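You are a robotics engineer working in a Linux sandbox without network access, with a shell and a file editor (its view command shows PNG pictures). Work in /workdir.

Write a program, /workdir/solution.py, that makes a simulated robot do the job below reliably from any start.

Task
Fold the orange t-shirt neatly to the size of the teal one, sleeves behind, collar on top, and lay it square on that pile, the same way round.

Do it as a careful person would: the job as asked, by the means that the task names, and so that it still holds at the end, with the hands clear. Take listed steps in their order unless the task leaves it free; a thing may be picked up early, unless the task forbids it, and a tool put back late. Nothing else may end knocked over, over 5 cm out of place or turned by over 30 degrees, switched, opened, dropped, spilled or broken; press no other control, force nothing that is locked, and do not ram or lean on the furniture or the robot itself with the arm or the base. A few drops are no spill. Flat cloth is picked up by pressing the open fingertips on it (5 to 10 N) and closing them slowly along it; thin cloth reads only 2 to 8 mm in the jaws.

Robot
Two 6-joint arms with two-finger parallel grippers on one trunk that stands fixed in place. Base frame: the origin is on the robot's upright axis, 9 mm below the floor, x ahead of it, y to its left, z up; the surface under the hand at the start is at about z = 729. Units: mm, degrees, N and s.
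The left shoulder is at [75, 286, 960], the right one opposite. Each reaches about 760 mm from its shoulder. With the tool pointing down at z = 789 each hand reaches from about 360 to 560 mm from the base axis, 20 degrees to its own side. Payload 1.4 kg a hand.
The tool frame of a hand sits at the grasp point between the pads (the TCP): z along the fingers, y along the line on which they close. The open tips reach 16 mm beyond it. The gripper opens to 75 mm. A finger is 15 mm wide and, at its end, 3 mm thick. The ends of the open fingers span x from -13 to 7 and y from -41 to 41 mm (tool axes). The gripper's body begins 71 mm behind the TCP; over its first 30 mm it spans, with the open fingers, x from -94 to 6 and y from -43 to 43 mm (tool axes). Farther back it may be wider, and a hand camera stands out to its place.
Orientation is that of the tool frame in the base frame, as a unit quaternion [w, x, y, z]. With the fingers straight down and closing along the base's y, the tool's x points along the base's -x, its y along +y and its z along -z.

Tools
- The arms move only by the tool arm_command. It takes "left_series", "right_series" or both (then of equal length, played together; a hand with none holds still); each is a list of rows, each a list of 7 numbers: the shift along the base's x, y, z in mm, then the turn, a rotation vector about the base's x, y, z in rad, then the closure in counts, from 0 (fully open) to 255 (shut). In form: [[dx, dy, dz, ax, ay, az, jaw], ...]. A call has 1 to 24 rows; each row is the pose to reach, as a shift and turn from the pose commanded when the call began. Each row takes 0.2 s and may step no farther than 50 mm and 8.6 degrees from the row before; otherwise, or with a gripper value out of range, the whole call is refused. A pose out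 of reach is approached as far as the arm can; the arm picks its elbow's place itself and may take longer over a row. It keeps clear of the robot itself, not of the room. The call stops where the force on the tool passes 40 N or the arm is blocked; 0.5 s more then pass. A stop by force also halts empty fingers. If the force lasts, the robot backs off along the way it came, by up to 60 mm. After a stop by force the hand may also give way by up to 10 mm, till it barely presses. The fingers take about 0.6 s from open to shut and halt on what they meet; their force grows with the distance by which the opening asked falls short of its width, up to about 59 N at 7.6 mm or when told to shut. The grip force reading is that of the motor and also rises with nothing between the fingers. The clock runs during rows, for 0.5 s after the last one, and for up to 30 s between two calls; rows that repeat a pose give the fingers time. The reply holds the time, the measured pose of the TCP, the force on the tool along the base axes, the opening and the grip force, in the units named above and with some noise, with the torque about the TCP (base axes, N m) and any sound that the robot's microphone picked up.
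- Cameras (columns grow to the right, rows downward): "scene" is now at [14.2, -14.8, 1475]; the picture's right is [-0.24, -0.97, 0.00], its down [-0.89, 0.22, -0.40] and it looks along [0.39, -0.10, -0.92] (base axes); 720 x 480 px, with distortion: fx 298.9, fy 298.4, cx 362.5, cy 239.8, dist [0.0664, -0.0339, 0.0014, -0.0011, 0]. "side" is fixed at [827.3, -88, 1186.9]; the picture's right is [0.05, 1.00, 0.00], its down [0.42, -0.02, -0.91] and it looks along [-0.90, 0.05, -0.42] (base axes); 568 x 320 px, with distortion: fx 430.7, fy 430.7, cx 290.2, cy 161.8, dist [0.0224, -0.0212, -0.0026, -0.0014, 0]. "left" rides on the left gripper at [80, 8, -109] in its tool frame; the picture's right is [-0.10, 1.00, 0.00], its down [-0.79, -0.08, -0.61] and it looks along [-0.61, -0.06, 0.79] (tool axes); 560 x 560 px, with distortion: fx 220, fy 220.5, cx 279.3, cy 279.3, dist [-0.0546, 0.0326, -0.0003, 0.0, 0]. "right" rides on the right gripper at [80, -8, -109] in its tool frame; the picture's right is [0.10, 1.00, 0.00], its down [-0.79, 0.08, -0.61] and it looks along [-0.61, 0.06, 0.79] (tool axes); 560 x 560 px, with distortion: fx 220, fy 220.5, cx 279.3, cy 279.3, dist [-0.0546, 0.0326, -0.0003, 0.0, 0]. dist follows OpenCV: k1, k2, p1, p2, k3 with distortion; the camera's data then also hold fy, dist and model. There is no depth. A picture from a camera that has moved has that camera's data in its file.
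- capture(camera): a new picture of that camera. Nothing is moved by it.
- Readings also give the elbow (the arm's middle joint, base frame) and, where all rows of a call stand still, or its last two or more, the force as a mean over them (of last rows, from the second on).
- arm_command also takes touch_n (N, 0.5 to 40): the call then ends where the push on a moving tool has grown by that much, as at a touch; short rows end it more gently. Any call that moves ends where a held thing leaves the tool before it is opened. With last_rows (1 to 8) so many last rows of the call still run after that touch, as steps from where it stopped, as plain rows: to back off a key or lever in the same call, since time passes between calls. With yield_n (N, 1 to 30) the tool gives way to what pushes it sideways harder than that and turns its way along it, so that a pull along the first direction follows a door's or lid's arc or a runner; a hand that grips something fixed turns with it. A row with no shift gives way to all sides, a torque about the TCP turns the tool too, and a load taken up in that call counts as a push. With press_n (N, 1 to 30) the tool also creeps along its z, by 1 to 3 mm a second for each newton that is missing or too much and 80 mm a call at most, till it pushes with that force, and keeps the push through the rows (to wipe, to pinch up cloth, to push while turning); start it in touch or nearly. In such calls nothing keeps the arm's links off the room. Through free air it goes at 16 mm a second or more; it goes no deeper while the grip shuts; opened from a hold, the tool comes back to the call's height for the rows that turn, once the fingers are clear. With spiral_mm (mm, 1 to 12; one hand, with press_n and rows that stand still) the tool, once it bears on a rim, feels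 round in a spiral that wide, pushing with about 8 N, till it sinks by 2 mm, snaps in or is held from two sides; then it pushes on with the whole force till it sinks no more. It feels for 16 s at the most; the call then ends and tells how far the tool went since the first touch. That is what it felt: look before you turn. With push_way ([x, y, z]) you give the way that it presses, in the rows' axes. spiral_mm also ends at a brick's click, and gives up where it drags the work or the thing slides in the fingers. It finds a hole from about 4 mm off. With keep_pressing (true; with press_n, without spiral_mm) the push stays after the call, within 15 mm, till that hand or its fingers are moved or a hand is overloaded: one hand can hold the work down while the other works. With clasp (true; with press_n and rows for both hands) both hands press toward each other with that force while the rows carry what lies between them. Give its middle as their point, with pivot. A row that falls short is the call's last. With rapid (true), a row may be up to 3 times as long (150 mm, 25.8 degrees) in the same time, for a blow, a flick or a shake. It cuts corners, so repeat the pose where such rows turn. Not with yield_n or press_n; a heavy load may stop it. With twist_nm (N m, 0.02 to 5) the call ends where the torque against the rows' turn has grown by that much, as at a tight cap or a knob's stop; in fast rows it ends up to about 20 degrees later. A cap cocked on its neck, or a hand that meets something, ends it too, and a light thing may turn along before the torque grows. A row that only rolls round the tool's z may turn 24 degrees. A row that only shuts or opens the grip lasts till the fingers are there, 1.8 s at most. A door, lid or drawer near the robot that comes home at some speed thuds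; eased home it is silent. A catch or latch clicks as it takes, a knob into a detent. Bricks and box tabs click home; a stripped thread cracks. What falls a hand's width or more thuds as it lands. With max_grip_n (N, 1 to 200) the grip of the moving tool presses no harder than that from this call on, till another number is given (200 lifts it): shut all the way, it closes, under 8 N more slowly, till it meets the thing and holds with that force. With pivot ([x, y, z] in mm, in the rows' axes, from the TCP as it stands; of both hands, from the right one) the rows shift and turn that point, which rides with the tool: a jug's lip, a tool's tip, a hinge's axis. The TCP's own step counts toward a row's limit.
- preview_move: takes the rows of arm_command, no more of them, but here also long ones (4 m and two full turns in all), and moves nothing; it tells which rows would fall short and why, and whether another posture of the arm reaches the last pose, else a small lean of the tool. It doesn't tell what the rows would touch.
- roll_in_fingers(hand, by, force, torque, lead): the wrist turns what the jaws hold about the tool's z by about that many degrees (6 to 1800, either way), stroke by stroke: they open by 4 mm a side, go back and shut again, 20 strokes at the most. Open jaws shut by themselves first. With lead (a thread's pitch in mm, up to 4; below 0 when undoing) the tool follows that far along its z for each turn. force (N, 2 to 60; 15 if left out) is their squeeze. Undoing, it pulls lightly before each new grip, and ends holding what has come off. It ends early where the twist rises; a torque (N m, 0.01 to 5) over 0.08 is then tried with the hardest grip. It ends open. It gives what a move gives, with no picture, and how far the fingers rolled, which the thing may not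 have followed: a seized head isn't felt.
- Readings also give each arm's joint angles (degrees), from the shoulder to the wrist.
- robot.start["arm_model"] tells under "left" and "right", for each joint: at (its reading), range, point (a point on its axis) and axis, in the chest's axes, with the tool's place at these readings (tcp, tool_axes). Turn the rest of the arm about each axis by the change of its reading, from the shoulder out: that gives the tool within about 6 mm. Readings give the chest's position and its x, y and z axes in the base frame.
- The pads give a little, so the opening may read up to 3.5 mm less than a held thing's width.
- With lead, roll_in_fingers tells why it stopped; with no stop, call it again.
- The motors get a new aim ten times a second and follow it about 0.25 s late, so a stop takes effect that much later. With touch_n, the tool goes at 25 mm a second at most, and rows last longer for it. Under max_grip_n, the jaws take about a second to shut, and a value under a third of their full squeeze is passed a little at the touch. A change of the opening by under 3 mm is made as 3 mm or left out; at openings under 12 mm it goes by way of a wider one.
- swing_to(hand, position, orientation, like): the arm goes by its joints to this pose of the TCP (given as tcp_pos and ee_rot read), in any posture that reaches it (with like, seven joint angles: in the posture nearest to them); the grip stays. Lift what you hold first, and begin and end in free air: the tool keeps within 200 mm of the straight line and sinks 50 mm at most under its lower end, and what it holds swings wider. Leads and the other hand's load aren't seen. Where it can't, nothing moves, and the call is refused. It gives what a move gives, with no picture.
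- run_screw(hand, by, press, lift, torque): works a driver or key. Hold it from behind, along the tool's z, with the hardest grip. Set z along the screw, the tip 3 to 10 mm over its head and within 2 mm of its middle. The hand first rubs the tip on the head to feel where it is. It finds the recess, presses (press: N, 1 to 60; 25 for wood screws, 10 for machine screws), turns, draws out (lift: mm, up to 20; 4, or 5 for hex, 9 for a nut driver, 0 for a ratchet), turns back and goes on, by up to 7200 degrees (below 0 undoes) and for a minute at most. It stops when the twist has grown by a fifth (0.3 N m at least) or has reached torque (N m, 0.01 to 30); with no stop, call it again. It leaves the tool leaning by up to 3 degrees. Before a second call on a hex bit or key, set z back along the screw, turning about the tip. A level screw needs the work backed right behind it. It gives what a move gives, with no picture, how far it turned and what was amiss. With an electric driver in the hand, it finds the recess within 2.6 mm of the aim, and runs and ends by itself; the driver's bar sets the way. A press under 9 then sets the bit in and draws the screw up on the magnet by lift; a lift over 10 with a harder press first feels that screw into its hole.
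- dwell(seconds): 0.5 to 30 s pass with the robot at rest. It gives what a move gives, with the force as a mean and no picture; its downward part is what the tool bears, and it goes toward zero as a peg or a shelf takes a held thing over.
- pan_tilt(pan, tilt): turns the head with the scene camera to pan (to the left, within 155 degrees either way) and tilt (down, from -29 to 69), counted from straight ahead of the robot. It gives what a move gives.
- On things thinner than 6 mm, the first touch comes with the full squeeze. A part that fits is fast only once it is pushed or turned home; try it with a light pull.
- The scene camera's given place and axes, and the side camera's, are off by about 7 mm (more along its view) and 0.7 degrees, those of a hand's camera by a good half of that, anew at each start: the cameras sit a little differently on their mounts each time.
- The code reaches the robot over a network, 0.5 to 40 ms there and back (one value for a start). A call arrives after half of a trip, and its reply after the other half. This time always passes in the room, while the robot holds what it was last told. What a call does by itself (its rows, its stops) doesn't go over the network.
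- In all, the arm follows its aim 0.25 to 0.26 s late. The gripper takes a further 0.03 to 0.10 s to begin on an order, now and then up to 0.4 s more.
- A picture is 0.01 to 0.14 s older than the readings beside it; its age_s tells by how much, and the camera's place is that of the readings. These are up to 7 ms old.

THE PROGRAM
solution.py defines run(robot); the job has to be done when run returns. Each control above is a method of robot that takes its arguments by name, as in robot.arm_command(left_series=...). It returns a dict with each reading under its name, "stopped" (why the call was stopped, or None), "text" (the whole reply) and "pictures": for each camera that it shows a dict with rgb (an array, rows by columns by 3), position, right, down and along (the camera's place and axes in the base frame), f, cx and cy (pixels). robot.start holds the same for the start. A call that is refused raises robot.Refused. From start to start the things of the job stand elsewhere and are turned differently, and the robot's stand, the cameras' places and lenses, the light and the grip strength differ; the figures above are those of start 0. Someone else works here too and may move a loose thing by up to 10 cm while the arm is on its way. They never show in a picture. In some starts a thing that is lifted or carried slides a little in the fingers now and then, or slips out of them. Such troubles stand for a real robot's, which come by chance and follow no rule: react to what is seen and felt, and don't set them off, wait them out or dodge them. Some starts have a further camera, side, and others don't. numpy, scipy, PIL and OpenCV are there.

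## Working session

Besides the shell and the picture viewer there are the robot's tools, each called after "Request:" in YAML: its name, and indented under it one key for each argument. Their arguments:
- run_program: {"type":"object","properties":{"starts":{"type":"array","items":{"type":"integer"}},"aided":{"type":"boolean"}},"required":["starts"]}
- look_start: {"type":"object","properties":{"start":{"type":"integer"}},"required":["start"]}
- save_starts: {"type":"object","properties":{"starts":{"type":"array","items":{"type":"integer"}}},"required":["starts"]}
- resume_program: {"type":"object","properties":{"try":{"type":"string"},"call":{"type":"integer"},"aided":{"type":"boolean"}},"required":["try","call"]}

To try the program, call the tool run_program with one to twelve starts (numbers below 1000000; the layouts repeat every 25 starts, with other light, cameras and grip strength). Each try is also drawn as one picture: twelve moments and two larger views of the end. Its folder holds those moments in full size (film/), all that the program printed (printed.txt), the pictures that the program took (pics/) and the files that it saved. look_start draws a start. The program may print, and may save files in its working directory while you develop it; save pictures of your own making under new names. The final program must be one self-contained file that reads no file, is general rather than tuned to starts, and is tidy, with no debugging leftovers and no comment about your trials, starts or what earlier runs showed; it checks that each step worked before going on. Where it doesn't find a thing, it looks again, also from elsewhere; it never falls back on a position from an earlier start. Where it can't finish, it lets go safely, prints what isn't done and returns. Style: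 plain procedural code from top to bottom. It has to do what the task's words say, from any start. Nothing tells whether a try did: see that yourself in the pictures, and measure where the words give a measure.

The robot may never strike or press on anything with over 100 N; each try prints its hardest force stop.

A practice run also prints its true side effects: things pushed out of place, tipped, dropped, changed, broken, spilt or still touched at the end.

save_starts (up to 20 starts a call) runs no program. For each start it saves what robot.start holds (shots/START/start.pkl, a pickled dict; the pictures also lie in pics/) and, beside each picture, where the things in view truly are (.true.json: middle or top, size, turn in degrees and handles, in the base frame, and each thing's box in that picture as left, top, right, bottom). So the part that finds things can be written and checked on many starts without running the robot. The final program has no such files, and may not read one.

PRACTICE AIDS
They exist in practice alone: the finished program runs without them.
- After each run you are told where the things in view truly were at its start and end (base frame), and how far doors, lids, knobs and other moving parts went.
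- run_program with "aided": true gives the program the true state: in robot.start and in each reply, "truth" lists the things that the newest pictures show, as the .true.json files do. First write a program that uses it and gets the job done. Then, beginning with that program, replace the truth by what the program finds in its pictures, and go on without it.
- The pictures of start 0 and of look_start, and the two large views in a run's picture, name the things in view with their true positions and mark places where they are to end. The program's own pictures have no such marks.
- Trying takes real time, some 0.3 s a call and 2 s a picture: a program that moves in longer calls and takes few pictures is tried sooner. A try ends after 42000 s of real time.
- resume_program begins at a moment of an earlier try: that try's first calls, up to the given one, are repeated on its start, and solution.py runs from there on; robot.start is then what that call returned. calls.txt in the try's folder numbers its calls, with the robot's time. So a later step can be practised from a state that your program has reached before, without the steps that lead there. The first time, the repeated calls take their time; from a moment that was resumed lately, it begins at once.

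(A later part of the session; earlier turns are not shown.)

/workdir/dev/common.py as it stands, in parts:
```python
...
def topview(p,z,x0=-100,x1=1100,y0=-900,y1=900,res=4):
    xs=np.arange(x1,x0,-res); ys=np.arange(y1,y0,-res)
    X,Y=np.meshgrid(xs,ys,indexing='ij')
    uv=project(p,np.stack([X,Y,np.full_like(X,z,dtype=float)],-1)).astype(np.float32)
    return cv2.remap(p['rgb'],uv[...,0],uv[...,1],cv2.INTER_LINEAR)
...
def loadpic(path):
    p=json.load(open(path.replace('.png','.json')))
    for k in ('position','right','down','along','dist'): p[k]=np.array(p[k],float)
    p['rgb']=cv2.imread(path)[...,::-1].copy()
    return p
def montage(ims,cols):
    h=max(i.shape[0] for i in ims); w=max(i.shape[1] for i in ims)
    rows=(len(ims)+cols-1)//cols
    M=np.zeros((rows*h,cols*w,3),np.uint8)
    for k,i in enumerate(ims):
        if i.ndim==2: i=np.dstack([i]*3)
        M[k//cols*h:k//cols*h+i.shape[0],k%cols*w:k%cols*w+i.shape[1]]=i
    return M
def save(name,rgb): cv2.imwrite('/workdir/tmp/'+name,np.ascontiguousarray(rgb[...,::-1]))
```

```bash
cd /workdir/runs; for s in 0 39 75; do echo "== $s"; cut -c1-260 013_start$s/log.txt | tail -n +8 | head -40; done
```

```text
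== 0
calib [ 11.   -9.  -13.2   0.6   0.3   0.6   0.1  -0.8] 12 0.73
t11.3 real 1 n2 | l [289  79 834] err [ 0.1  3.  -5.1] 1.1deg F [1.9, -1.6, -1.4] w 30.3 g 0 | r [422 -81 842] err [ 0.8 -1.4  2.6] 0.5deg F [-0.1, -0.3, 1.4] w 30.4 g 0  
t13.2 real 10 n7 | l [297  67 749] err [ 7.3 -8.6 17.6] 2.4deg F [-2.6, 3.4, 14.3] w 30.2 g 0 | r [430 -75 748] err [ 9.2  5.2 17.2] 2.3deg F [-2.1, -0.6, 6.6] w 30.4 g 0  
t14.1 real 10 n1 | l [298  62 749] err [  9.  -14.1  17.8] 3.9deg F [-1.9, 1.8, 12.2] w 2.0 g 59 | r [430 -73 748] err [ 9.2  7.1 16.5] 2.7deg F [-2.0, -1.2, 7.0] w 1.8 g 59  
took {'left': (array([-50.,  20.]), 2.0), 'right': (array([50., 20.]), 1.8)}
t16.7 real 18 n10 | l [ 469  215 1149] err [-4.5  0.5 -0.5] 0.8deg F [-5.3, 1.1, -6.6] w 2.0 g 60 | r [ 469 -208 1145] err [-0.7  4.8 -1.7] 0.8deg F [-0.1, 0.2, -0.5] w 1.7 g 59  
t17.4 real 4 n1 | l [ 472  229 1148] err [-1.2 -5.3 -1.2] 1.4deg F [2.9, -2.4, 2.4] w 2.0 g 59 | r [ 471 -224 1142] err [ 1.1  7.9 -5. ] 1.5deg F [2.6, 2.3, 1.3] w 1.7 g 59  
t18.1 real 3 n1 | l [ 474  237 1146] err [  1.4 -16.8  -4.1] 3.5deg F [2.9, -5.0, 4.0] w 2.0 g 59 | r [ 469 -234 1142] err [-0.1 17.4 -4.9] 3.7deg F [3.1, 5.4, 1.1] w 1.7 g 59  
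span 451.80190063442507
t22.4 real 26 n18 | l [327 222 750] err [ 6.2 -6.5 -1.5] 1.9deg F [3.2, -1.8, -0.2] w 2.0 g 59 | r [ 323 -220  751] err [5.8 6.  0.3] 1.6deg F [4.8, 1.6, -1.5] w 1.7 g 59  
t23.3 real 9 n1 | l [323 225 748] err [ 2.3 -3.5 -2.5] 1.0deg F [1.5, -0.5, -1.8] w 29.9 g 0 | r [ 320 -223  750] err [ 2.2  2.7 -0.7] 0.9deg F [1.1, 0.4, -0.4] w 29.6 g 0  
t24.4 real 9 n3 | l [318 228 816] err [-4.2 -0.4 -4.5] 1.0deg F [0.9, -0.5, -3.3] w 29.9 g 0 | r [ 315 -225  817] err [-3.5  0.9 -4. ] 0.8deg F [1.9, 0.2, -2.7] w 29.6 g 0  
t26.5 real 1 n8 | l [214 521 992] err [-0.5  0.1 -4.4] 0.6deg F [-0.8, -2.7, -3.1] w 29.9 g 0 | r [ 216 -522  992] err [ 1.  -0.3 -4.2] 0.7deg F [-1.3, 2.6, -3.5] w 29.6 g 0  
t28.9 real 1 n8 | l [587  94 843] err [ 6.5 -3.1  3.8] 0.8deg F [2.6, -0.8, 0.9] w 34.8 g 0 | r [ 564 -204  841] err [0.3 2.2 2.1] 0.4deg F [-10.8, -2.0, -0.4] w 34.7 g 0  
t30.8 real 5 n7 | l [588  94 750] err [ 7.6 -3.3 18.6] 1.6deg F [-0.6, -0.3, 3.9] w 34.8 g 0 | r [ 568 -204  747] err [ 3.8  2.  16.4] 1.0deg F [-2.6, 0.6, 6.1] w 34.7 g 0  
t31.9 real 8 n1 | l [590  91 749] err [ 9.1 -5.8 18.4] 2.3deg F [2.7, -1.0, 2.7] w 0.0 g 45 | r [ 568 -203  747] err [ 4.4  2.8 16.2] 1.1deg F [-1.0, -0.1, 3.2] w 2.5 g 59  
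took {'left': (array([-50.,  25.]), 0.0), 'right': (array([45., 10.]), 2.5)}
t34.5 real 20 n9 | l [ 410  105 1233] err [ 0.4  3.1 -1.4] 0.3deg F [-3.3, 1.7, -7.4] w 0.0 g 46 | r [ 570 -137 1233] err [-0.6  1.9 -1.4] 1.0deg F [-3.7, -1.4, -3.3] w 2.5 g 59  
t35.3 real 6 n1 | l [ 396  118 1233] err [-2.  -0.1 -1.6] 0.7deg F [2.2, -2.8, 4.4] w 0.0 g 46 | r [ 586 -150 1219] err [  3.9   5.6 -13.8] 2.2deg F [1.9, 1.2, 1.7] w 2.5 g 59  
t36.0 real 5 n1 | l [ 386  135 1234] err [-0.1  0.3  0. ] 0.3deg F [2.0, -2.9, 4.2] w 0.0 g 45 | r [ 591 -171 1231] err [-2.1  0.2 -1.7] 1.0deg F [-6.8, -2.1, -7.7] w 2.5 g 59  
t36.8 real 5 n1 | l [ 375  150 1233] err [-0.  -0.4 -0.9] 0.2deg F [1.3, -1.8, 5.2] w 0.0 g 46 | r [ 602 -185 1227] err [-1.7  2.4 -6.2] 1.5deg F [-5.2, -0.5, -5.8] w 2.5 g 59  
t37.6 real 6 n1 | l [ 365  166 1234] err [ 1.7 -0.7  0.1] 0.2deg F [1.3, -2.9, 6.2] w 0.0 g 45 | r [ 613 -201 1228] err [-2.5  2.6 -5.3] 1.0deg F [-3.2, -0.6, -2.4] w 2.5 g 59  
t38.3 real 5 n1 | l [ 354  181 1235] err [ 2.  -1.4  1.1] 0.3deg F [0.9, -1.3, 1.3] w 0.0 g 45 | r [ 624 -216 1228] err [-2.8  2.9 -4.4] 1.3deg F [4.0, 1.4, 3.6] w 2.5 g 59  
t39.0 real 6 n1 | l [ 341  197 1236] err [ 0.9 -1.3  1.4] 0.5deg F [0.5, -1.8, 4.3] w 0.0 g 46 | r [ 637 -233 1226] err [-1.4  2.1 -6.9] 1.3deg F [-8.5, -1.7, -6.8] w 2.5 g 59  
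t40.0 real 8 n1 | l [ 331  214 1236] err [ 2.7 -0.4  1.9] 0.4deg F [1.1, 0.0, 0.3] w 0.0 g 45 | r [ 648 -249 1229] err [-2.1  2.3 -4.1] 1.4deg F [-8.2, -2.0, -6.0] w 2.5 g 59  
span 560.0
t41.4 real 11 n19 | l [ 499  329 1165] err [287.4 212.5 413.8] 85.5deg F [-5.5, -1.4, -6.3] w 0.0 g 45 | r [ 788 -158 1149] err [259.4 183.8 398. ] 89.7deg F [-1.9, -0.4, -0.9] w 2.3 g 59  ['right hand out of reach, approached as far as the arm can: row 4 (row
t42.8 real 11 n1 | l [ 499  328 1165] err [287.4 212.  413.9] 85.5deg F [0.0, -0.1, -0.8] w 30.0 g 0 | r [ 787 -159 1157] err [-0.9 -0.5  7.9] 1.5deg F [-0.7, -0.2, -0.5] w 30.4 g 0  
t43.8 real 10 n3 | l [ 506  326 1200] err [282.7 223.1 381.9] 86.4deg F [-2.2, 0.2, -0.9] w 30.0 g 0 | r [ 756 -171 1201] err [17.9 -2.9  4.2] 3.4deg F [7.8, 2.4, 3.8] w 30.4 g 0  ['left hand out of reach, approached as far as the arm can: row 2 (row 2: joint 
t46.2 real 6 n9 | l [212 520 994] err [-3.  -0.8 -1.9] 0.9deg F [1.8, 1.4, 0.9] w 30.0 g 0 | r [ 232 -524 1001] err [16.9 -2.8  5. ] 3.8deg F [-1.4, 1.3, -0.4] w 30.4 g 0  
variant 0
fit [1460. -614.  -47.] 0 0.0
neck [1593. -755.] [ 895. -198.] hem [1316. -461.] [ 822. -115.]
Traceback (most recent call last):
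  File "solution.py", line 464, in run
    try: _run(robot)
         ~~~~^^^^^^^
  File "solution.py", line 456, in run
    japanese(st,[90,0][k%2],[150,165,180][k//2])
    ~~~~~~~~^^^^^^^^^^^^^^^^^^^^^^^^^^^^^^^^^^^^
== 39
calib [ 0.6 -0.2 -3.1 -0.   0.7 -0.7 -0.9 -5.2] 12 0.68
t12.3 real 1 n3 | l [269   3 828] err [-2.7 -1.6 -1.4] 0.6deg F [0.6, -1.3, -0.7] w 30.4 g 0 | r [ 354 -182  826] err [-1.1  0.8 -2.9] 0.7deg F [2.8, 1.1, -0.8] w 29.6 g 0  
t14.2 real 11 n7 | l [278  -7 738] err [  6.5 -11.8  17.4] 2.7deg F [-3.0, 2.4, 11.2] w 30.4 g 0 | r [ 367 -177  739] err [11.5  6.  17.6] 2.7deg F [-4.7, -1.7, 15.3] w 29.6 g 0  
t19.8 real 57 n1 | l [281  -9 738] err [  9.4 -13.3  16.9] 3.5deg F [-1.7, 3.7, 9.0] w 3.8 g 14 | r [ 367 -173  738] err [11.5 10.1 17. ] 3.3deg F [-4.0, -1.8, 13.6] w 2.0 g 53  
took {'left': (array([-50.,  20.]), 3.8), 'right': (array([50., 20.]), 2.0)}
t22.2 real 29 n9 | l [ 469  213 1140] err [-3.1 -1.6  1.3] 0.9deg F [-7.9, 2.0, -6.7] w 3.5 g 13 | r [ 470 -208 1137] err [ 0.2  5.2 -0.5] 1.3deg F [2.8, 1.7, 3.3] w 1.7 g 53  
t23.0 real 9 n1 | l [ 472  224 1138] err [ -0.1 -10.4  -1.6] 1.9deg F [5.1, -5.5, 4.9] w 3.5 g 13 | r [ 470 -221 1130] err [ 0.1 11.5 -6.6] 2.6deg F [1.5, 2.9, 0.1] w 1.7 g 53  
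t23.9 real 8 n1 | l [ 475  231 1134] err [  3.1 -22.4  -5.1] 4.6deg F [4.3, -5.0, 4.0] w 3.5 g 13 | r [ 471 -230 1131] err [ 1.4 22.7 -5.8] 5.0deg F [1.6, 3.8, 2.7] w 1.7 g 53  
span 436.3602958489326
t28.2 real 48 n18 | l [331 214 742] err [11.3 -7.1  1.3] 2.6deg F [3.1, -0.5, 2.0] w 3.2 g 12 | r [ 325 -215  740] err [ 7.1  4.8 -0.9] 1.6deg F [3.2, 1.3, -0.5] w 1.7 g 53  
t29.5 real 15 n1 | l [326 218 742] err [ 5.7 -2.9  1. ] 1.2deg F [1.5, -0.3, 0.9] w 30.2 g 0 | r [ 321 -217  740] err [ 2.8  2.3 -1.2] 1.0deg F [0.9, 1.2, -0.6] w 29.6 g 0  
t30.7 real 6 n3 | l [318 222 807] err [-3.1  1.7 -3.9] 0.6deg F [0.2, -0.3, -2.0] w 30.2 g 0 | r [ 315 -220  807] err [-3.5 -1.  -4.3] 0.9deg F [-1.1, -1.0, -2.4] w 29.6 g 0  
t32.8 real 1 n7 | l [214 522 992] err [-1.   0.4 -4.1] 0.9deg F [-1.4, -2.6, -2.9] w 30.2 g 0 | r [ 214 -522  993] err [-1.5 -1.1 -3.1] 0.9deg F [0.3, 0.9, -2.4] w 29.6 g 0  
t35.0 real 1 n8 | l [580 104 833] err [ 0.4 -4.3  3.7] 0.5deg F [2.4, -2.2, -0.2] w 35.4 g 0 | r [ 563 -177  832] err [0.4 4.5 3.2] 0.4deg F [-7.3, -0.6, -1.3] w 34.8 g 0  
t37.0 real 11 n7 | l [585 107 736] err [ 5.2 -1.6 15.3] 1.5deg F [-7.4, 3.1, 4.2] w 35.4 g 0 | r [ 566 -179  737] err [ 3.4  2.6 16.2] 0.7deg F [-6.0, -1.2, 4.8] w 34.8 g 0  
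t38.9 real 21 n1 | l [586 105 736] err [ 6.1 -2.9 15.5] 1.7deg F [-6.6, 2.1, 3.1] w 0.0 g 37 | r [ 566 -178  737] err [ 3.9  3.5 15.8] 0.9deg F [-4.4, -1.2, 4.1] w 3.2 g 53  
took {'left': (array([-50.,  20.]), 0.0), 'right': (array([50., 10.]), 3.2)}
t41.3 real 22 n9 | l [ 413  104 1221] err [ 3.   1.8 -2.9] 0.2deg F [-3.3, 1.1, -4.7] w 0.0 g 37 | r [ 570 -139 1221] err [-1.  -0.  -3.3] 1.2deg F [-5.4, -2.6, -5.6] w 2.9 g 53  
t42.1 real 8 n1 | l [ 402  116 1226] err [ 3.7 -1.8  1.2] 0.6deg F [2.1, -1.1, 3.8] w 0.0 g 37 | r [ 582 -153 1214] err [ -0.6   2.1 -10.1] 2.1deg F [2.6, 1.9, 3.8] w 2.9 g 53  
t42.9 real 5 n1 | l [ 390  132 1225] err [ 3.3 -1.9  1.1] 0.5deg F [1.8, -2.2, 4.7] w 0.0 g 37 | r [ 590 -171 1221] err [-3.7 -0.  -3.7] 1.3deg F [-7.3, -2.5, -6.5] w 2.9 g 53  
t43.6 real 5 n1 | l [ 378  149 1225] err [ 2.6 -1.1  0.9] 0.3deg F [2.1, -1.5, 4.4] w 0.0 g 37 | r [ 604 -185 1216] err [-0.9  2.  -8.3] 1.8deg F [4.9, 2.4, 4.5] w 2.9 g 53  
t44.4 real 5 n1 | l [ 366  166 1227] err [ 2.9 -0.2  2.7] 0.5deg F [0.5, -0.5, 2.5] w 0.0 g 37 | r [ 619 -201 1208] err [  2.9   2.7 -15.5] 2.5deg F [7.8, 3.2, 5.7] w 2.9 g 53  
t45.1 real 5 n1 | l [ 355  182 1226] err [ 2.8 -0.6  2.2] 0.5deg F [1.3, -2.2, 5.3] w 0.0 g 37 | r [ 624 -218 1217] err [-3.5  1.5 -6.3] 1.5deg F [-6.3, -1.1, -4.6] w 2.9 g 54  
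t46.0 real 6 n1 | l [ 343  198 1227] err [ 2.4 -0.9  2.4] 0.4deg F [-0.6, -1.8, 0.7] w 0.0 g 37 | r [ 636 -234 1218] err [-1.9  1.8 -5.9] 1.3deg F [-10.6, -2.5, -8.4] w 2.9 g 53  
t46.7 real 6 n1 | l [ 331  214 1226] err [ 2.4 -0.6  2.1] 0.5deg F [0.8, -1.8, 3.8] w 0.0 g 37 | r [ 647 -249 1217] err [-2.3  2.3 -6.1] 1.5deg F [-10.2, -2.3, -8.7] w 2.9 g 53  
span 560.0
t48.4 real 13 n19 | l [ 499  331 1164] err [287.3 214.8 423.3] 81.0deg F [0.1, -0.7, 1.2] w 0.0 g 37 | r [ 789 -159 1156] err [260.2 183.4 415.5] 91.8deg F [1.4, 0.3, -0.3] w 2.9 g 53  ['right hand out of reach, approached as far as the arm can: row 4 (row 4: 
t49.7 real 10 n1 | l [ 500  331 1162] err [287.9 214.7 421.2] 80.7deg F [0.7, 0.0, 1.9] w 29.9 g 0 | r [ 792 -158 1141] err [  3.1   0.8 -15.4] 1.4deg F [0.6, 0.4, -0.8] w 29.9 g 0  
t50.7 real 7 n3 | l [ 503  329 1168] err [279.2 226.2 360.1] 80.5deg F [-1.7, 0.2, -2.0] w 29.9 g 0 | r [ 774 -161 1163] err [ 35.8   7.9 -39.9] 0.3deg F [-8.8, -3.3, -3.9] w 29.9 g 0  ['left hand out of reach, approached as far as the arm can: row 1 (row 1: j
t53.1 real 2 n9 | l [218 523 995] err [ 2.9  1.6 -1.5] 0.8deg F [2.0, 3.7, 1.8] w 29.9 g 0 | r [ 248 -513  967] err [ 33.5   8.6 -29.2] 1.7deg F [1.0, 1.7, -1.7] w 29.9 g 0  
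variant 5
fit [1524. -567.   91.] 0 0.0
neck [1520. -373.] [ 861. -196.] hem [1529. -777.] [856. -75.]
Traceback (most recent call last):
  File "solution.py", line 464, in run
    try: _run(robot)
         ~~~~^^^^^^^
  File "solution.py", line 456, in run
    japanese(st,[90,0][k%2],[150,165,180][k//2])
    ~~~~~~~~^^^^^^^^^^^^^^^^^^^^^^^^^^^^^^^^^^^^
== 75
calib [ 11.4 -10.3 -20.    1.1   0.4   0.1   0.3  -1.1] 12 0.59
t11.5 real 1 n2 | l [288  76 822] err [-1.4  0.6 -6. ] 1.3deg F [2.1, -2.3, -1.4] w 29.6 g 0 | r [422 -81 831] err [ 1.  -0.9  2.8] 0.8deg F [0.1, 0.2, 0.9] w 30.0 g 0  
t13.4 real 9 n7 | l [296  66 737] err [ 7.2 -9.4 16.9] 2.2deg F [-4.0, 4.2, 16.4] w 29.6 g 0 | r [429 -74 736] err [ 8.4  5.4 16.4] 2.0deg F [-3.5, -2.8, 7.1] w 30.0 g 0  
t14.3 real 7 n1 | r [431 -72 736] err [10.   7.7 16.1] 2.9deg F [-1.4, -1.9, 5.4] w 1.6 g 59 | l [298  61 737] err [  8.9 -15.   17.3] 3.7deg F [-2.8, 0.8, 11.9] w 2.2 g 59  
took {'left': (array([-50.,  20.]), 2.2), 'right': (array([50., 20.]), 1.6)}
t16.9 real 18 n10 | l [ 469  211 1139] err [-3.9 -3.7  0.6] 0.8deg F [-0.5, -0.9, 0.8] w 2.1 g 59 | r [ 469 -207 1133] err [-0.9  5.5 -2.9] 1.1deg F [1.6, 1.8, 0.9] w 1.6 g 59  
t17.7 real 5 n1 | l [ 473  226 1134] err [-0.2 -7.7 -5.1] 1.6deg F [-0.4, -1.6, -1.1] w 2.1 g 59 | r [ 469 -222 1131] err [-0.5  9.8 -5. ] 2.0deg F [-1.6, 0.2, -4.2] w 1.6 g 59  
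t18.4 real 4 n1 | l [ 474  236 1134] err [  1.2 -17.8  -4.6] 3.2deg F [5.0, -5.8, 6.2] w 2.2 g 59 | r [ 470 -234 1132] err [-0.  18.2 -4.4] 3.9deg F [3.3, 3.9, 4.4] w 1.6 g 59  
span 449.3760355916192
t22.6 real 26 n18 | l [328 220 740] err [ 7.3 -7.3  0.4] 2.2deg F [2.5, -1.4, -1.3] w 2.0 g 59 | r [ 324 -220  739] err [ 6.1  5.2 -0.9] 1.7deg F [4.1, 1.0, 0.3] w 1.6 g 59  
t23.6 real 9 n1 | r [ 319 -223  739] err [ 1.7  1.5 -1.1] 0.5deg F [2.1, 0.2, -0.4] w 30.6 g 0 | l [321 225 739] err [ 0.2 -2.6 -0.6] 0.8deg F [0.7, -0.1, 0.5] w 30.0 g 0  
t24.7 real 9 n3 | l [318 227 806] err [-4.2  0.1 -4.1] 0.8deg F [-2.7, 1.3, -1.5] w 30.0 g 0 | r [ 315 -225  806] err [-3.9 -0.1 -4.4] 0.8deg F [3.1, -1.1, -2.7] w 30.6 g 0  
t26.8 real 1 n8 | l [215 521 991] err [ 0.  -0.7 -4.9] 1.2deg F [-0.7, -1.1, -3.1] w 30.0 g 0 | r [ 215 -520  992] err [ 0.2  1.3 -4.2] 0.8deg F [0.9, 1.0, -2.3] w 30.6 g 0  
t29.2 real 1 n8 | l [585  96 835] err [-0.4 -0.4  7.2] 0.5deg F [-3.4, 1.4, 0.1] w 35.0 g 0 | r [ 563 -200  828] err [-1.1  0.8 -0.3] 0.3deg F [5.7, 3.2, 0.1] w 35.5 g 0  
t31.1 real 6 n7 | l [592  93 738] err [ 6.3 -3.5 18.2] 1.5deg F [-1.0, 0.1, 3.7] w 35.0 g 0 | r [ 568 -200  736] err [ 3.6  1.1 15.8] 1.0deg F [-4.6, -0.7, 5.2] w 35.5 g 0  
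t32.3 real 9 n1 | r [ 568 -199  736] err [ 3.4  1.9 16. ] 1.1deg F [-4.8, -0.7, 4.0] w 2.5 g 59 | l [592  92 738] err [ 7.  -4.3 18. ] 1.7deg F [0.1, 1.2, 3.0] w 0.0 g 46  
took {'left': (array([-55.,  25.]), 0.0), 'right': (array([45., 10.]), 2.5)}
t34.9 real 23 n9 | l [ 412  102 1220] err [ 1.8 -0.2 -3.4] 0.3deg F [-0.9, 1.0, -2.6] w 0.0 g 45 | r [ 572 -140 1213] err [ 1.2 -0.7 -9.7] 1.7deg F [5.6, 1.9, 2.5] w 2.5 g 59  
t35.8 real 7 n1 | l [ 400  116 1224] err [ 1.7 -2.6  0.5] 0.4deg F [2.8, -2.2, 5.6] w 0.0 g 45 | r [ 578 -153 1218] err [-3.5  1.9 -4.5] 1.1deg F [-7.7, -2.8, -5.9] w 2.5 g 59  
t36.5 real 5 n1 | l [ 388  133 1222] err [ 0.8 -1.7 -0.9] 0.4deg F [1.9, -1.7, 4.8] w 0.0 g 45 | r [ 594 -169 1212] err [  0.    2.2 -11.2] 1.9deg F [-5.7, -2.1, -5.6] w 2.5 g 59  
t37.3 real 5 n1 | l [ 377  149 1222] err [ 1.5 -2.1 -1.3] 0.3deg F [2.8, -0.6, 4.6] w 0.0 g 45 | r [ 605 -184 1205] err [  0.6   3.5 -17. ] 2.3deg F [0.0, 0.5, -1.8] w 2.5 g 59  
t38.0 real 5 n1 | l [ 365  164 1226] err [ 1.6 -2.9  2.5] 0.5deg F [1.9, -1.5, 4.0] w 0.0 g 45 | r [ 612 -203 1219] err [-3.2  0.5 -2.8] 0.9deg F [-9.6, -1.7, -8.7] w 2.5 g 58  
t38.7 real 5 n1 | l [ 353  181 1224] err [ 0.9 -2.   1.1] 0.4deg F [1.7, -0.4, 3.9] w 0.0 g 45 | r [ 624 -217 1215] err [-2.7  2.1 -7.1] 1.4deg F [-2.9, -0.2, -2.6] w 2.5 g 59  
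t39.4 real 7 n1 | l [ 342  198 1226] err [ 1.6 -1.4  2.8] 0.3deg F [0.4, -1.9, 2.2] w 0.0 g 46 | r [ 636 -233 1215] err [-2.6  2.7 -6.9] 1.5deg F [-8.9, -3.1, -7.8] w 2.5 g 59  
t40.2 real 5 n1 | l [ 331  214 1226] err [ 1.8 -1.2  2.8] 0.5deg F [1.0, -1.0, 1.2] w 0.0 g 45 | r [ 647 -250 1215] err [-2.3  1.7 -6.5] 1.2deg F [-9.8, -1.4, -9.4] w 2.5 g 59  
span 560.0
t41.7 real 11 n19 | l [ 500  329 1160] err [288.6 212.7 419.9] 74.7deg F [-5.5, -0.1, -6.9] w 0.0 g 44 | r [ 789 -157 1149] err [259.9 184.9 409. ] 91.1deg F [1.9, 0.6, -0.4] w 2.5 g 58  ['right hand out of reach, approached as far as the arm can: row 4 (row 4
t43.5 real 14 n1 | r [ 789 -158 1155] err [-0.5 -0.3  6.1] 1.3deg F [-0.8, -1.0, 0.3] w 29.5 g 0 | l [ 500  328 1160] err [288.4 212.  420.6] 74.6deg F [0.1, 0.7, 0.5] w 30.0 g 0  
t44.2 real 8 n3 | l [ 504  328 1172] err [280.1 225.2 364.7] 75.2deg F [-1.2, 0.9, -1.1] w 30.0 g 0 | r [ 776 -162 1161] err [ 37.9   5.7 -35. ] 0.7deg F [13.6, 2.6, 2.3] w 29.5 g 0  ['left hand out of reach, approached as far as the arm can: row 1 (row 1: joi
t46.5 real 12 n9 | l [213 522 992] err [-1.8  0.6 -3.9] 1.1deg F [3.0, 2.7, 2.2] w 30.0 g 0 | r [ 250 -518  976] err [ 35.3   3.7 -20.7] 2.3deg F [3.5, -4.6, 1.9] w 29.5 g 0  
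variant 3
fit [1577. -469.  305.] 0 0.0
neck [1689. -627.] [ 859. -164.] hem [1456. -298.] [830. -64.]
Traceback (most recent call last):
  File "solution.py", line 464, in run
    try: _run(robot)
         ~~~~^^^^^^^
  File "solution.py", line 456, in run
    japanese(st,[90,0][k%2],[150,165,180][k//2])
    ~~~~~~~~^^^^^^^^^^^^^^^^^^^^^^^^^^^^^^^^^^^^
```

```bash
cd /workdir/runs; for s in 14 25; do echo "== $s"; cut -c1-300 013_start$s/log.txt | tail -n 16; done
```

```text
== 14
t74.1 real 6 n1 | l [354 195 735] err [ 3.6 -2.5 -1.2] 0.9deg F [0.4, -0.3, -0.9] w 30.6 g 0 | r [ 353 -200  735] err [ 1.8  3.4 -1.4] 0.8deg F [1.8, 0.7, -0.3] w 29.7 g 0  
t75.2 real 5 n3 | l [348 197 802] err [-3.6 -0.1 -4.4] 0.9deg F [-0.8, -0.3, -1.1] w 30.6 g 0 | r [ 348 -202  802] err [-3.9  0.5 -4.4] 0.9deg F [-0.5, -0.4, -1.9] w 29.7 g 0  
t77.4 real 1 n8 | l [214 523 992] err [-1.5  1.3 -3.8] 1.1deg F [0.2, -1.6, -2.4] w 30.6 g 0 | r [ 213 -518  992] err [-2.3  2.8 -4.4] 0.9deg F [0.5, -0.4, -2.1] w 29.7 g 0  
rect 229 428
TRUTH [[326.0, -190.0, 733.0], [542.0, -148.0, 733.0], [372.0, 98.0, 712.0], [468.0, 99.0, 717.0]] [442.0, 194.0, 713.0] 0.54 745.0
t79.9 real 1 n8 | l [357 -12 822] err [ 0.5 -1.8  1.5] 0.8deg F [-1.4, 0.9, 0.4] w 40.5 g 0 | r [520 -30 821] err [-2.   0.2  0.3] 0.5deg F [6.9, 5.4, -1.1] w 39.6 g 0  
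t81.8 real 6 n7 | l [359 -14 733] err [ 2.5 -4.1 20.4] 1.2deg F [-3.3, 2.4, 7.5] w 40.5 g 0 | r [524 -31 733] err [ 1.9 -0.9 20.3] 0.5deg F [-5.8, -4.0, 5.6] w 39.6 g 0  
t83.0 real 11 n1 | l [370 -18 734] err [14.  -7.9 20.9] 3.5deg F [-2.0, 2.4, 7.0] w 3.5 g 53 | r [523 -29 733] err [ 1.4  1.9 19.9] 0.4deg F [-0.7, -0.4, 5.8] w 2.6 g 53  
took {'left': (array([-95.,   0.]), 3.5), 'right': (array([85., 15.]), 2.6)}
t84.1 real 11 n11 | l [370 -14 735] err [   1.8 -134.1 -195.3] 6.7deg F [3.1, -2.9, 0.9] w 3.5 g 52 | r [517 -24 734] err [  -5.3 -121.1 -191.2] 30.6deg F [-2.0, -0.8, 2.5] w 2.4 g 53  ['left hand out of reach, approached as far as the arm can: row 1 (row 1: the arm would meet the other arm; short b
t84.9 real 7 n19 | l [374 -17 736] err [21.7 82.  -3.7] 3.3deg F [0.4, -0.8, -0.2] w 3.5 g 53 | r [516 -24 735] err [ 4.8 92.7 -5.1] 6.5deg F [0.4, -0.4, 0.6] w 2.4 g 53 stopped in row 1 (left hand): the arm was blocked (arm near the other arm); the commanded pose is now the measured one ['left hand
t86.0 real 9 n1 | l [372 -16 736] err [-1.7  1.3  0.2] 0.6deg F [0.3, 0.6, 0.3] w 29.5 g 0 | r [519 -24 738] err [2.8 0.5 3.1] 0.5deg F [6.4, 4.7, 0.4] w 29.5 g 0  
t86.8 real 5 n3 | l [369 -11 738] err [ -2.5   4.7 -68.5] 1.7deg F [1.0, -2.5, -1.5] w 29.5 g 0 | r [514 -27 749] err [  2.    2.7 -55.7] 0.5deg F [6.8, 5.0, -2.0] w 29.5 g 0  ['left hand out of reach, approached as far as the arm can: row 1 (row 1: the arm would meet the other arm; short by 13.0 mm
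t88.9 real 7 n8 | l [ 221  521 1002] err [ 6.4 -0.5  5.3] 1.4deg F [1.3, 1.3, 0.2] w 29.5 g 0 | r [ 222 -521  950] err [  6.5   0.7 -46.8] 0.9deg F [1.0, -0.4, 0.4] w 29.5 g 0  
rect 229 417
TRUTH [[345.0, -186.0, 731.0], [547.0, -137.0, 733.0], [372.0, 93.0, 712.0], [470.0, 98.0, 717.0]] [440.0, 192.0, 713.0] 0.5 743.0
== 25
t62.4 real 10 n1 | l [352 178 750] err [ 4.1 -4.8 -0.6] 2.2deg F [-0.6, 0.0, -1.1] w 30.1 g 0 | r [ 355 -181  749] err [ 2.9  3.8 -1.8] 0.8deg F [2.7, 0.3, -0.4] w 30.1 g 0  
t63.5 real 7 n3 | l [346 183 817] err [-2.2  1.  -3.9] 0.7deg F [-0.4, -0.1, -2.2] w 30.1 g 0 | r [ 350 -184  814] err [-3.7  0.4 -6.4] 0.9deg F [-0.7, -0.9, -1.4] w 30.1 g 0  
t66.0 real 2 n10 | l [215 522 992] err [-0.2  1.1 -4.2] 0.7deg F [0.7, 1.2, -0.6] w 30.1 g 0 | r [ 214 -522  992] err [-0.5 -0.9 -4.6] 0.8deg F [1.8, -1.3, -0.2] w 30.1 g 0  
rect 222 428
TRUTH [[303.0, -168.0, 740.0], [467.0, -205.0, 728.0], [402.0, 83.0, 727.0], [411.0, 145.0, 736.0]] [448.0, 206.0, 734.0] 0.47 755.0
t68.4 real 1 n8 | l [372  30 854] err [21.4 40.5 17.9] 3.1deg F [-6.3, 4.7, -0.4] w 40.0 g 0 | r [491 -62 856] err [ 15.9 -47.8  20.1] 3.1deg F [-6.3, -2.4, -1.5] w 40.2 g 0  ['left hand out of reach, approached as far as the arm can: row 8 (row 8: the arm would meet the other arm; short by 48.0 mm 
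t69.2 real 0 n7 | l [371  19 827] err [20.3 29.7 98.8] 3.0deg F [-4.1, 2.7, 1.2] w 40.0 g 0 | r [493 -61 854] err [ 17.9 -46.4 126.5] 3.4deg F [3.6, 2.0, 1.6] w 40.2 g 0  ['right hand out of reach, approached as far as the arm can: row 1 (row 1: the arm would meet the other arm; short by 31.0 mm and
t70.3 real 1 n1 | l [371  19 826] err [19.9 29.5 98.2] 2.9deg F [-1.1, 1.8, 1.2] w 0.0 g 45 | r [492 -62 853] err [-0.8 -1.2 -1.6] 0.5deg F [-3.8, -1.9, 0.0] w 0.0 g 43  
took {'left': (array([0., 0.]), 0.0), 'right': (array([ 0., 10.]), 0.0)}
t71.2 real 1 n9 | l [367  24 835] err [  11.8  -94.7 -110.1] 3.3deg F [3.3, -3.2, -1.7] w 0.0 g 45 | r [492 -62 853] err [  -1.7 -126.6  -88.8] 26.3deg F [-3.9, -2.3, -1.0] w 0.0 g 43  ['left hand out of reach, approached as far as the arm can: row 1 (row 1: the arm would meet the other arm; short b
t72.1 real 1 n17 | l [367  25 835] err [ 18.3 125.6  80. ] 5.9deg F [1.7, -2.0, -1.5] w 0.0 g 45 | r [491 -60 846] err [-1.5 91.3 90.4] 12.2deg F [-0.5, 0.4, -0.5] w 0.0 g 44  ['left hand out of reach, approached as far as the arm can: row 1 (row 1: the arm would meet the other arm; short by 17.0 mm
t73.0 real 1 n1 | l [367  25 835] err [ 0.1  0.1 -0.1] 0.2deg F [1.6, 0.0, -0.9] w 30.0 g 0 | r [490 -60 844] err [-1.  -0.4 -1. ] 0.2deg F [-2.3, -0.6, -1.0] w 30.0 g 0  
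t73.7 real 0 n3 | l [366  25 845] err [ -0.9   0.4 -59.7] 0.4deg F [4.6, -2.5, -1.7] w 30.0 g 0 | r [488 -61 862] err [  2.2  -0.9 -53.6] 0.9deg F [8.5, 4.5, 0.1] w 30.0 g 0  ['left hand out of reach, approached as far as the arm can: row 1 (row 1: the arm would meet the other arm; short by 13.0 mm 
t75.7 real 1 n7 | l [ 222  520 1003] err [ 7.  -1.5  6.7] 1.1deg F [0.7, 0.4, -0.8] w 30.0 g 0 | r [ 224 -524  957] err [  8.6  -3.  -39.4] 0.7deg F [3.7, -3.1, 1.4] w 30.0 g 0  
rect 222 428
TRUTH [[303.0, -168.0, 740.0], [467.0, -205.0, 728.0], [402.0, 83.0, 727.0], [411.0, 145.0, 736.0]] [448.0, 206.0, 734.0] 0.47 755.0
```

```bash
cd /workdir/dev
cat > lay.py <<'E'
import glob,sys
from common import *
ims=[]
for s in [6,8,10,11,17,16,19,20]:
    fs=sorted(glob.glob(f'/workdir/runs/008_start{s}/pics/*scene.png'))
    im=topview(loadpic(fs[-2]),720,-100,1000,-700,700,3.2)
    px=lambda x,y:(int((700-y)/3.2),int((1000-x)/3.2))
    for y in (300,-300):
        cv2.circle(im,px(60,y),int(640/3.2),(255,0,0) if y>0 else (0,0,255),1)
    for x in range(0,1000,200):
        for y in range(-600,700,200): cv2.circle(im,px(x,y),1,(0,0,0),-1)
    cv2.putText(im,str(s),(3,16),0,0.6,(255,255,0),2); ims.append(im)
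save('m.png',montage(ims,4))
E
python3 lay.py
```

```text
(no output)
```

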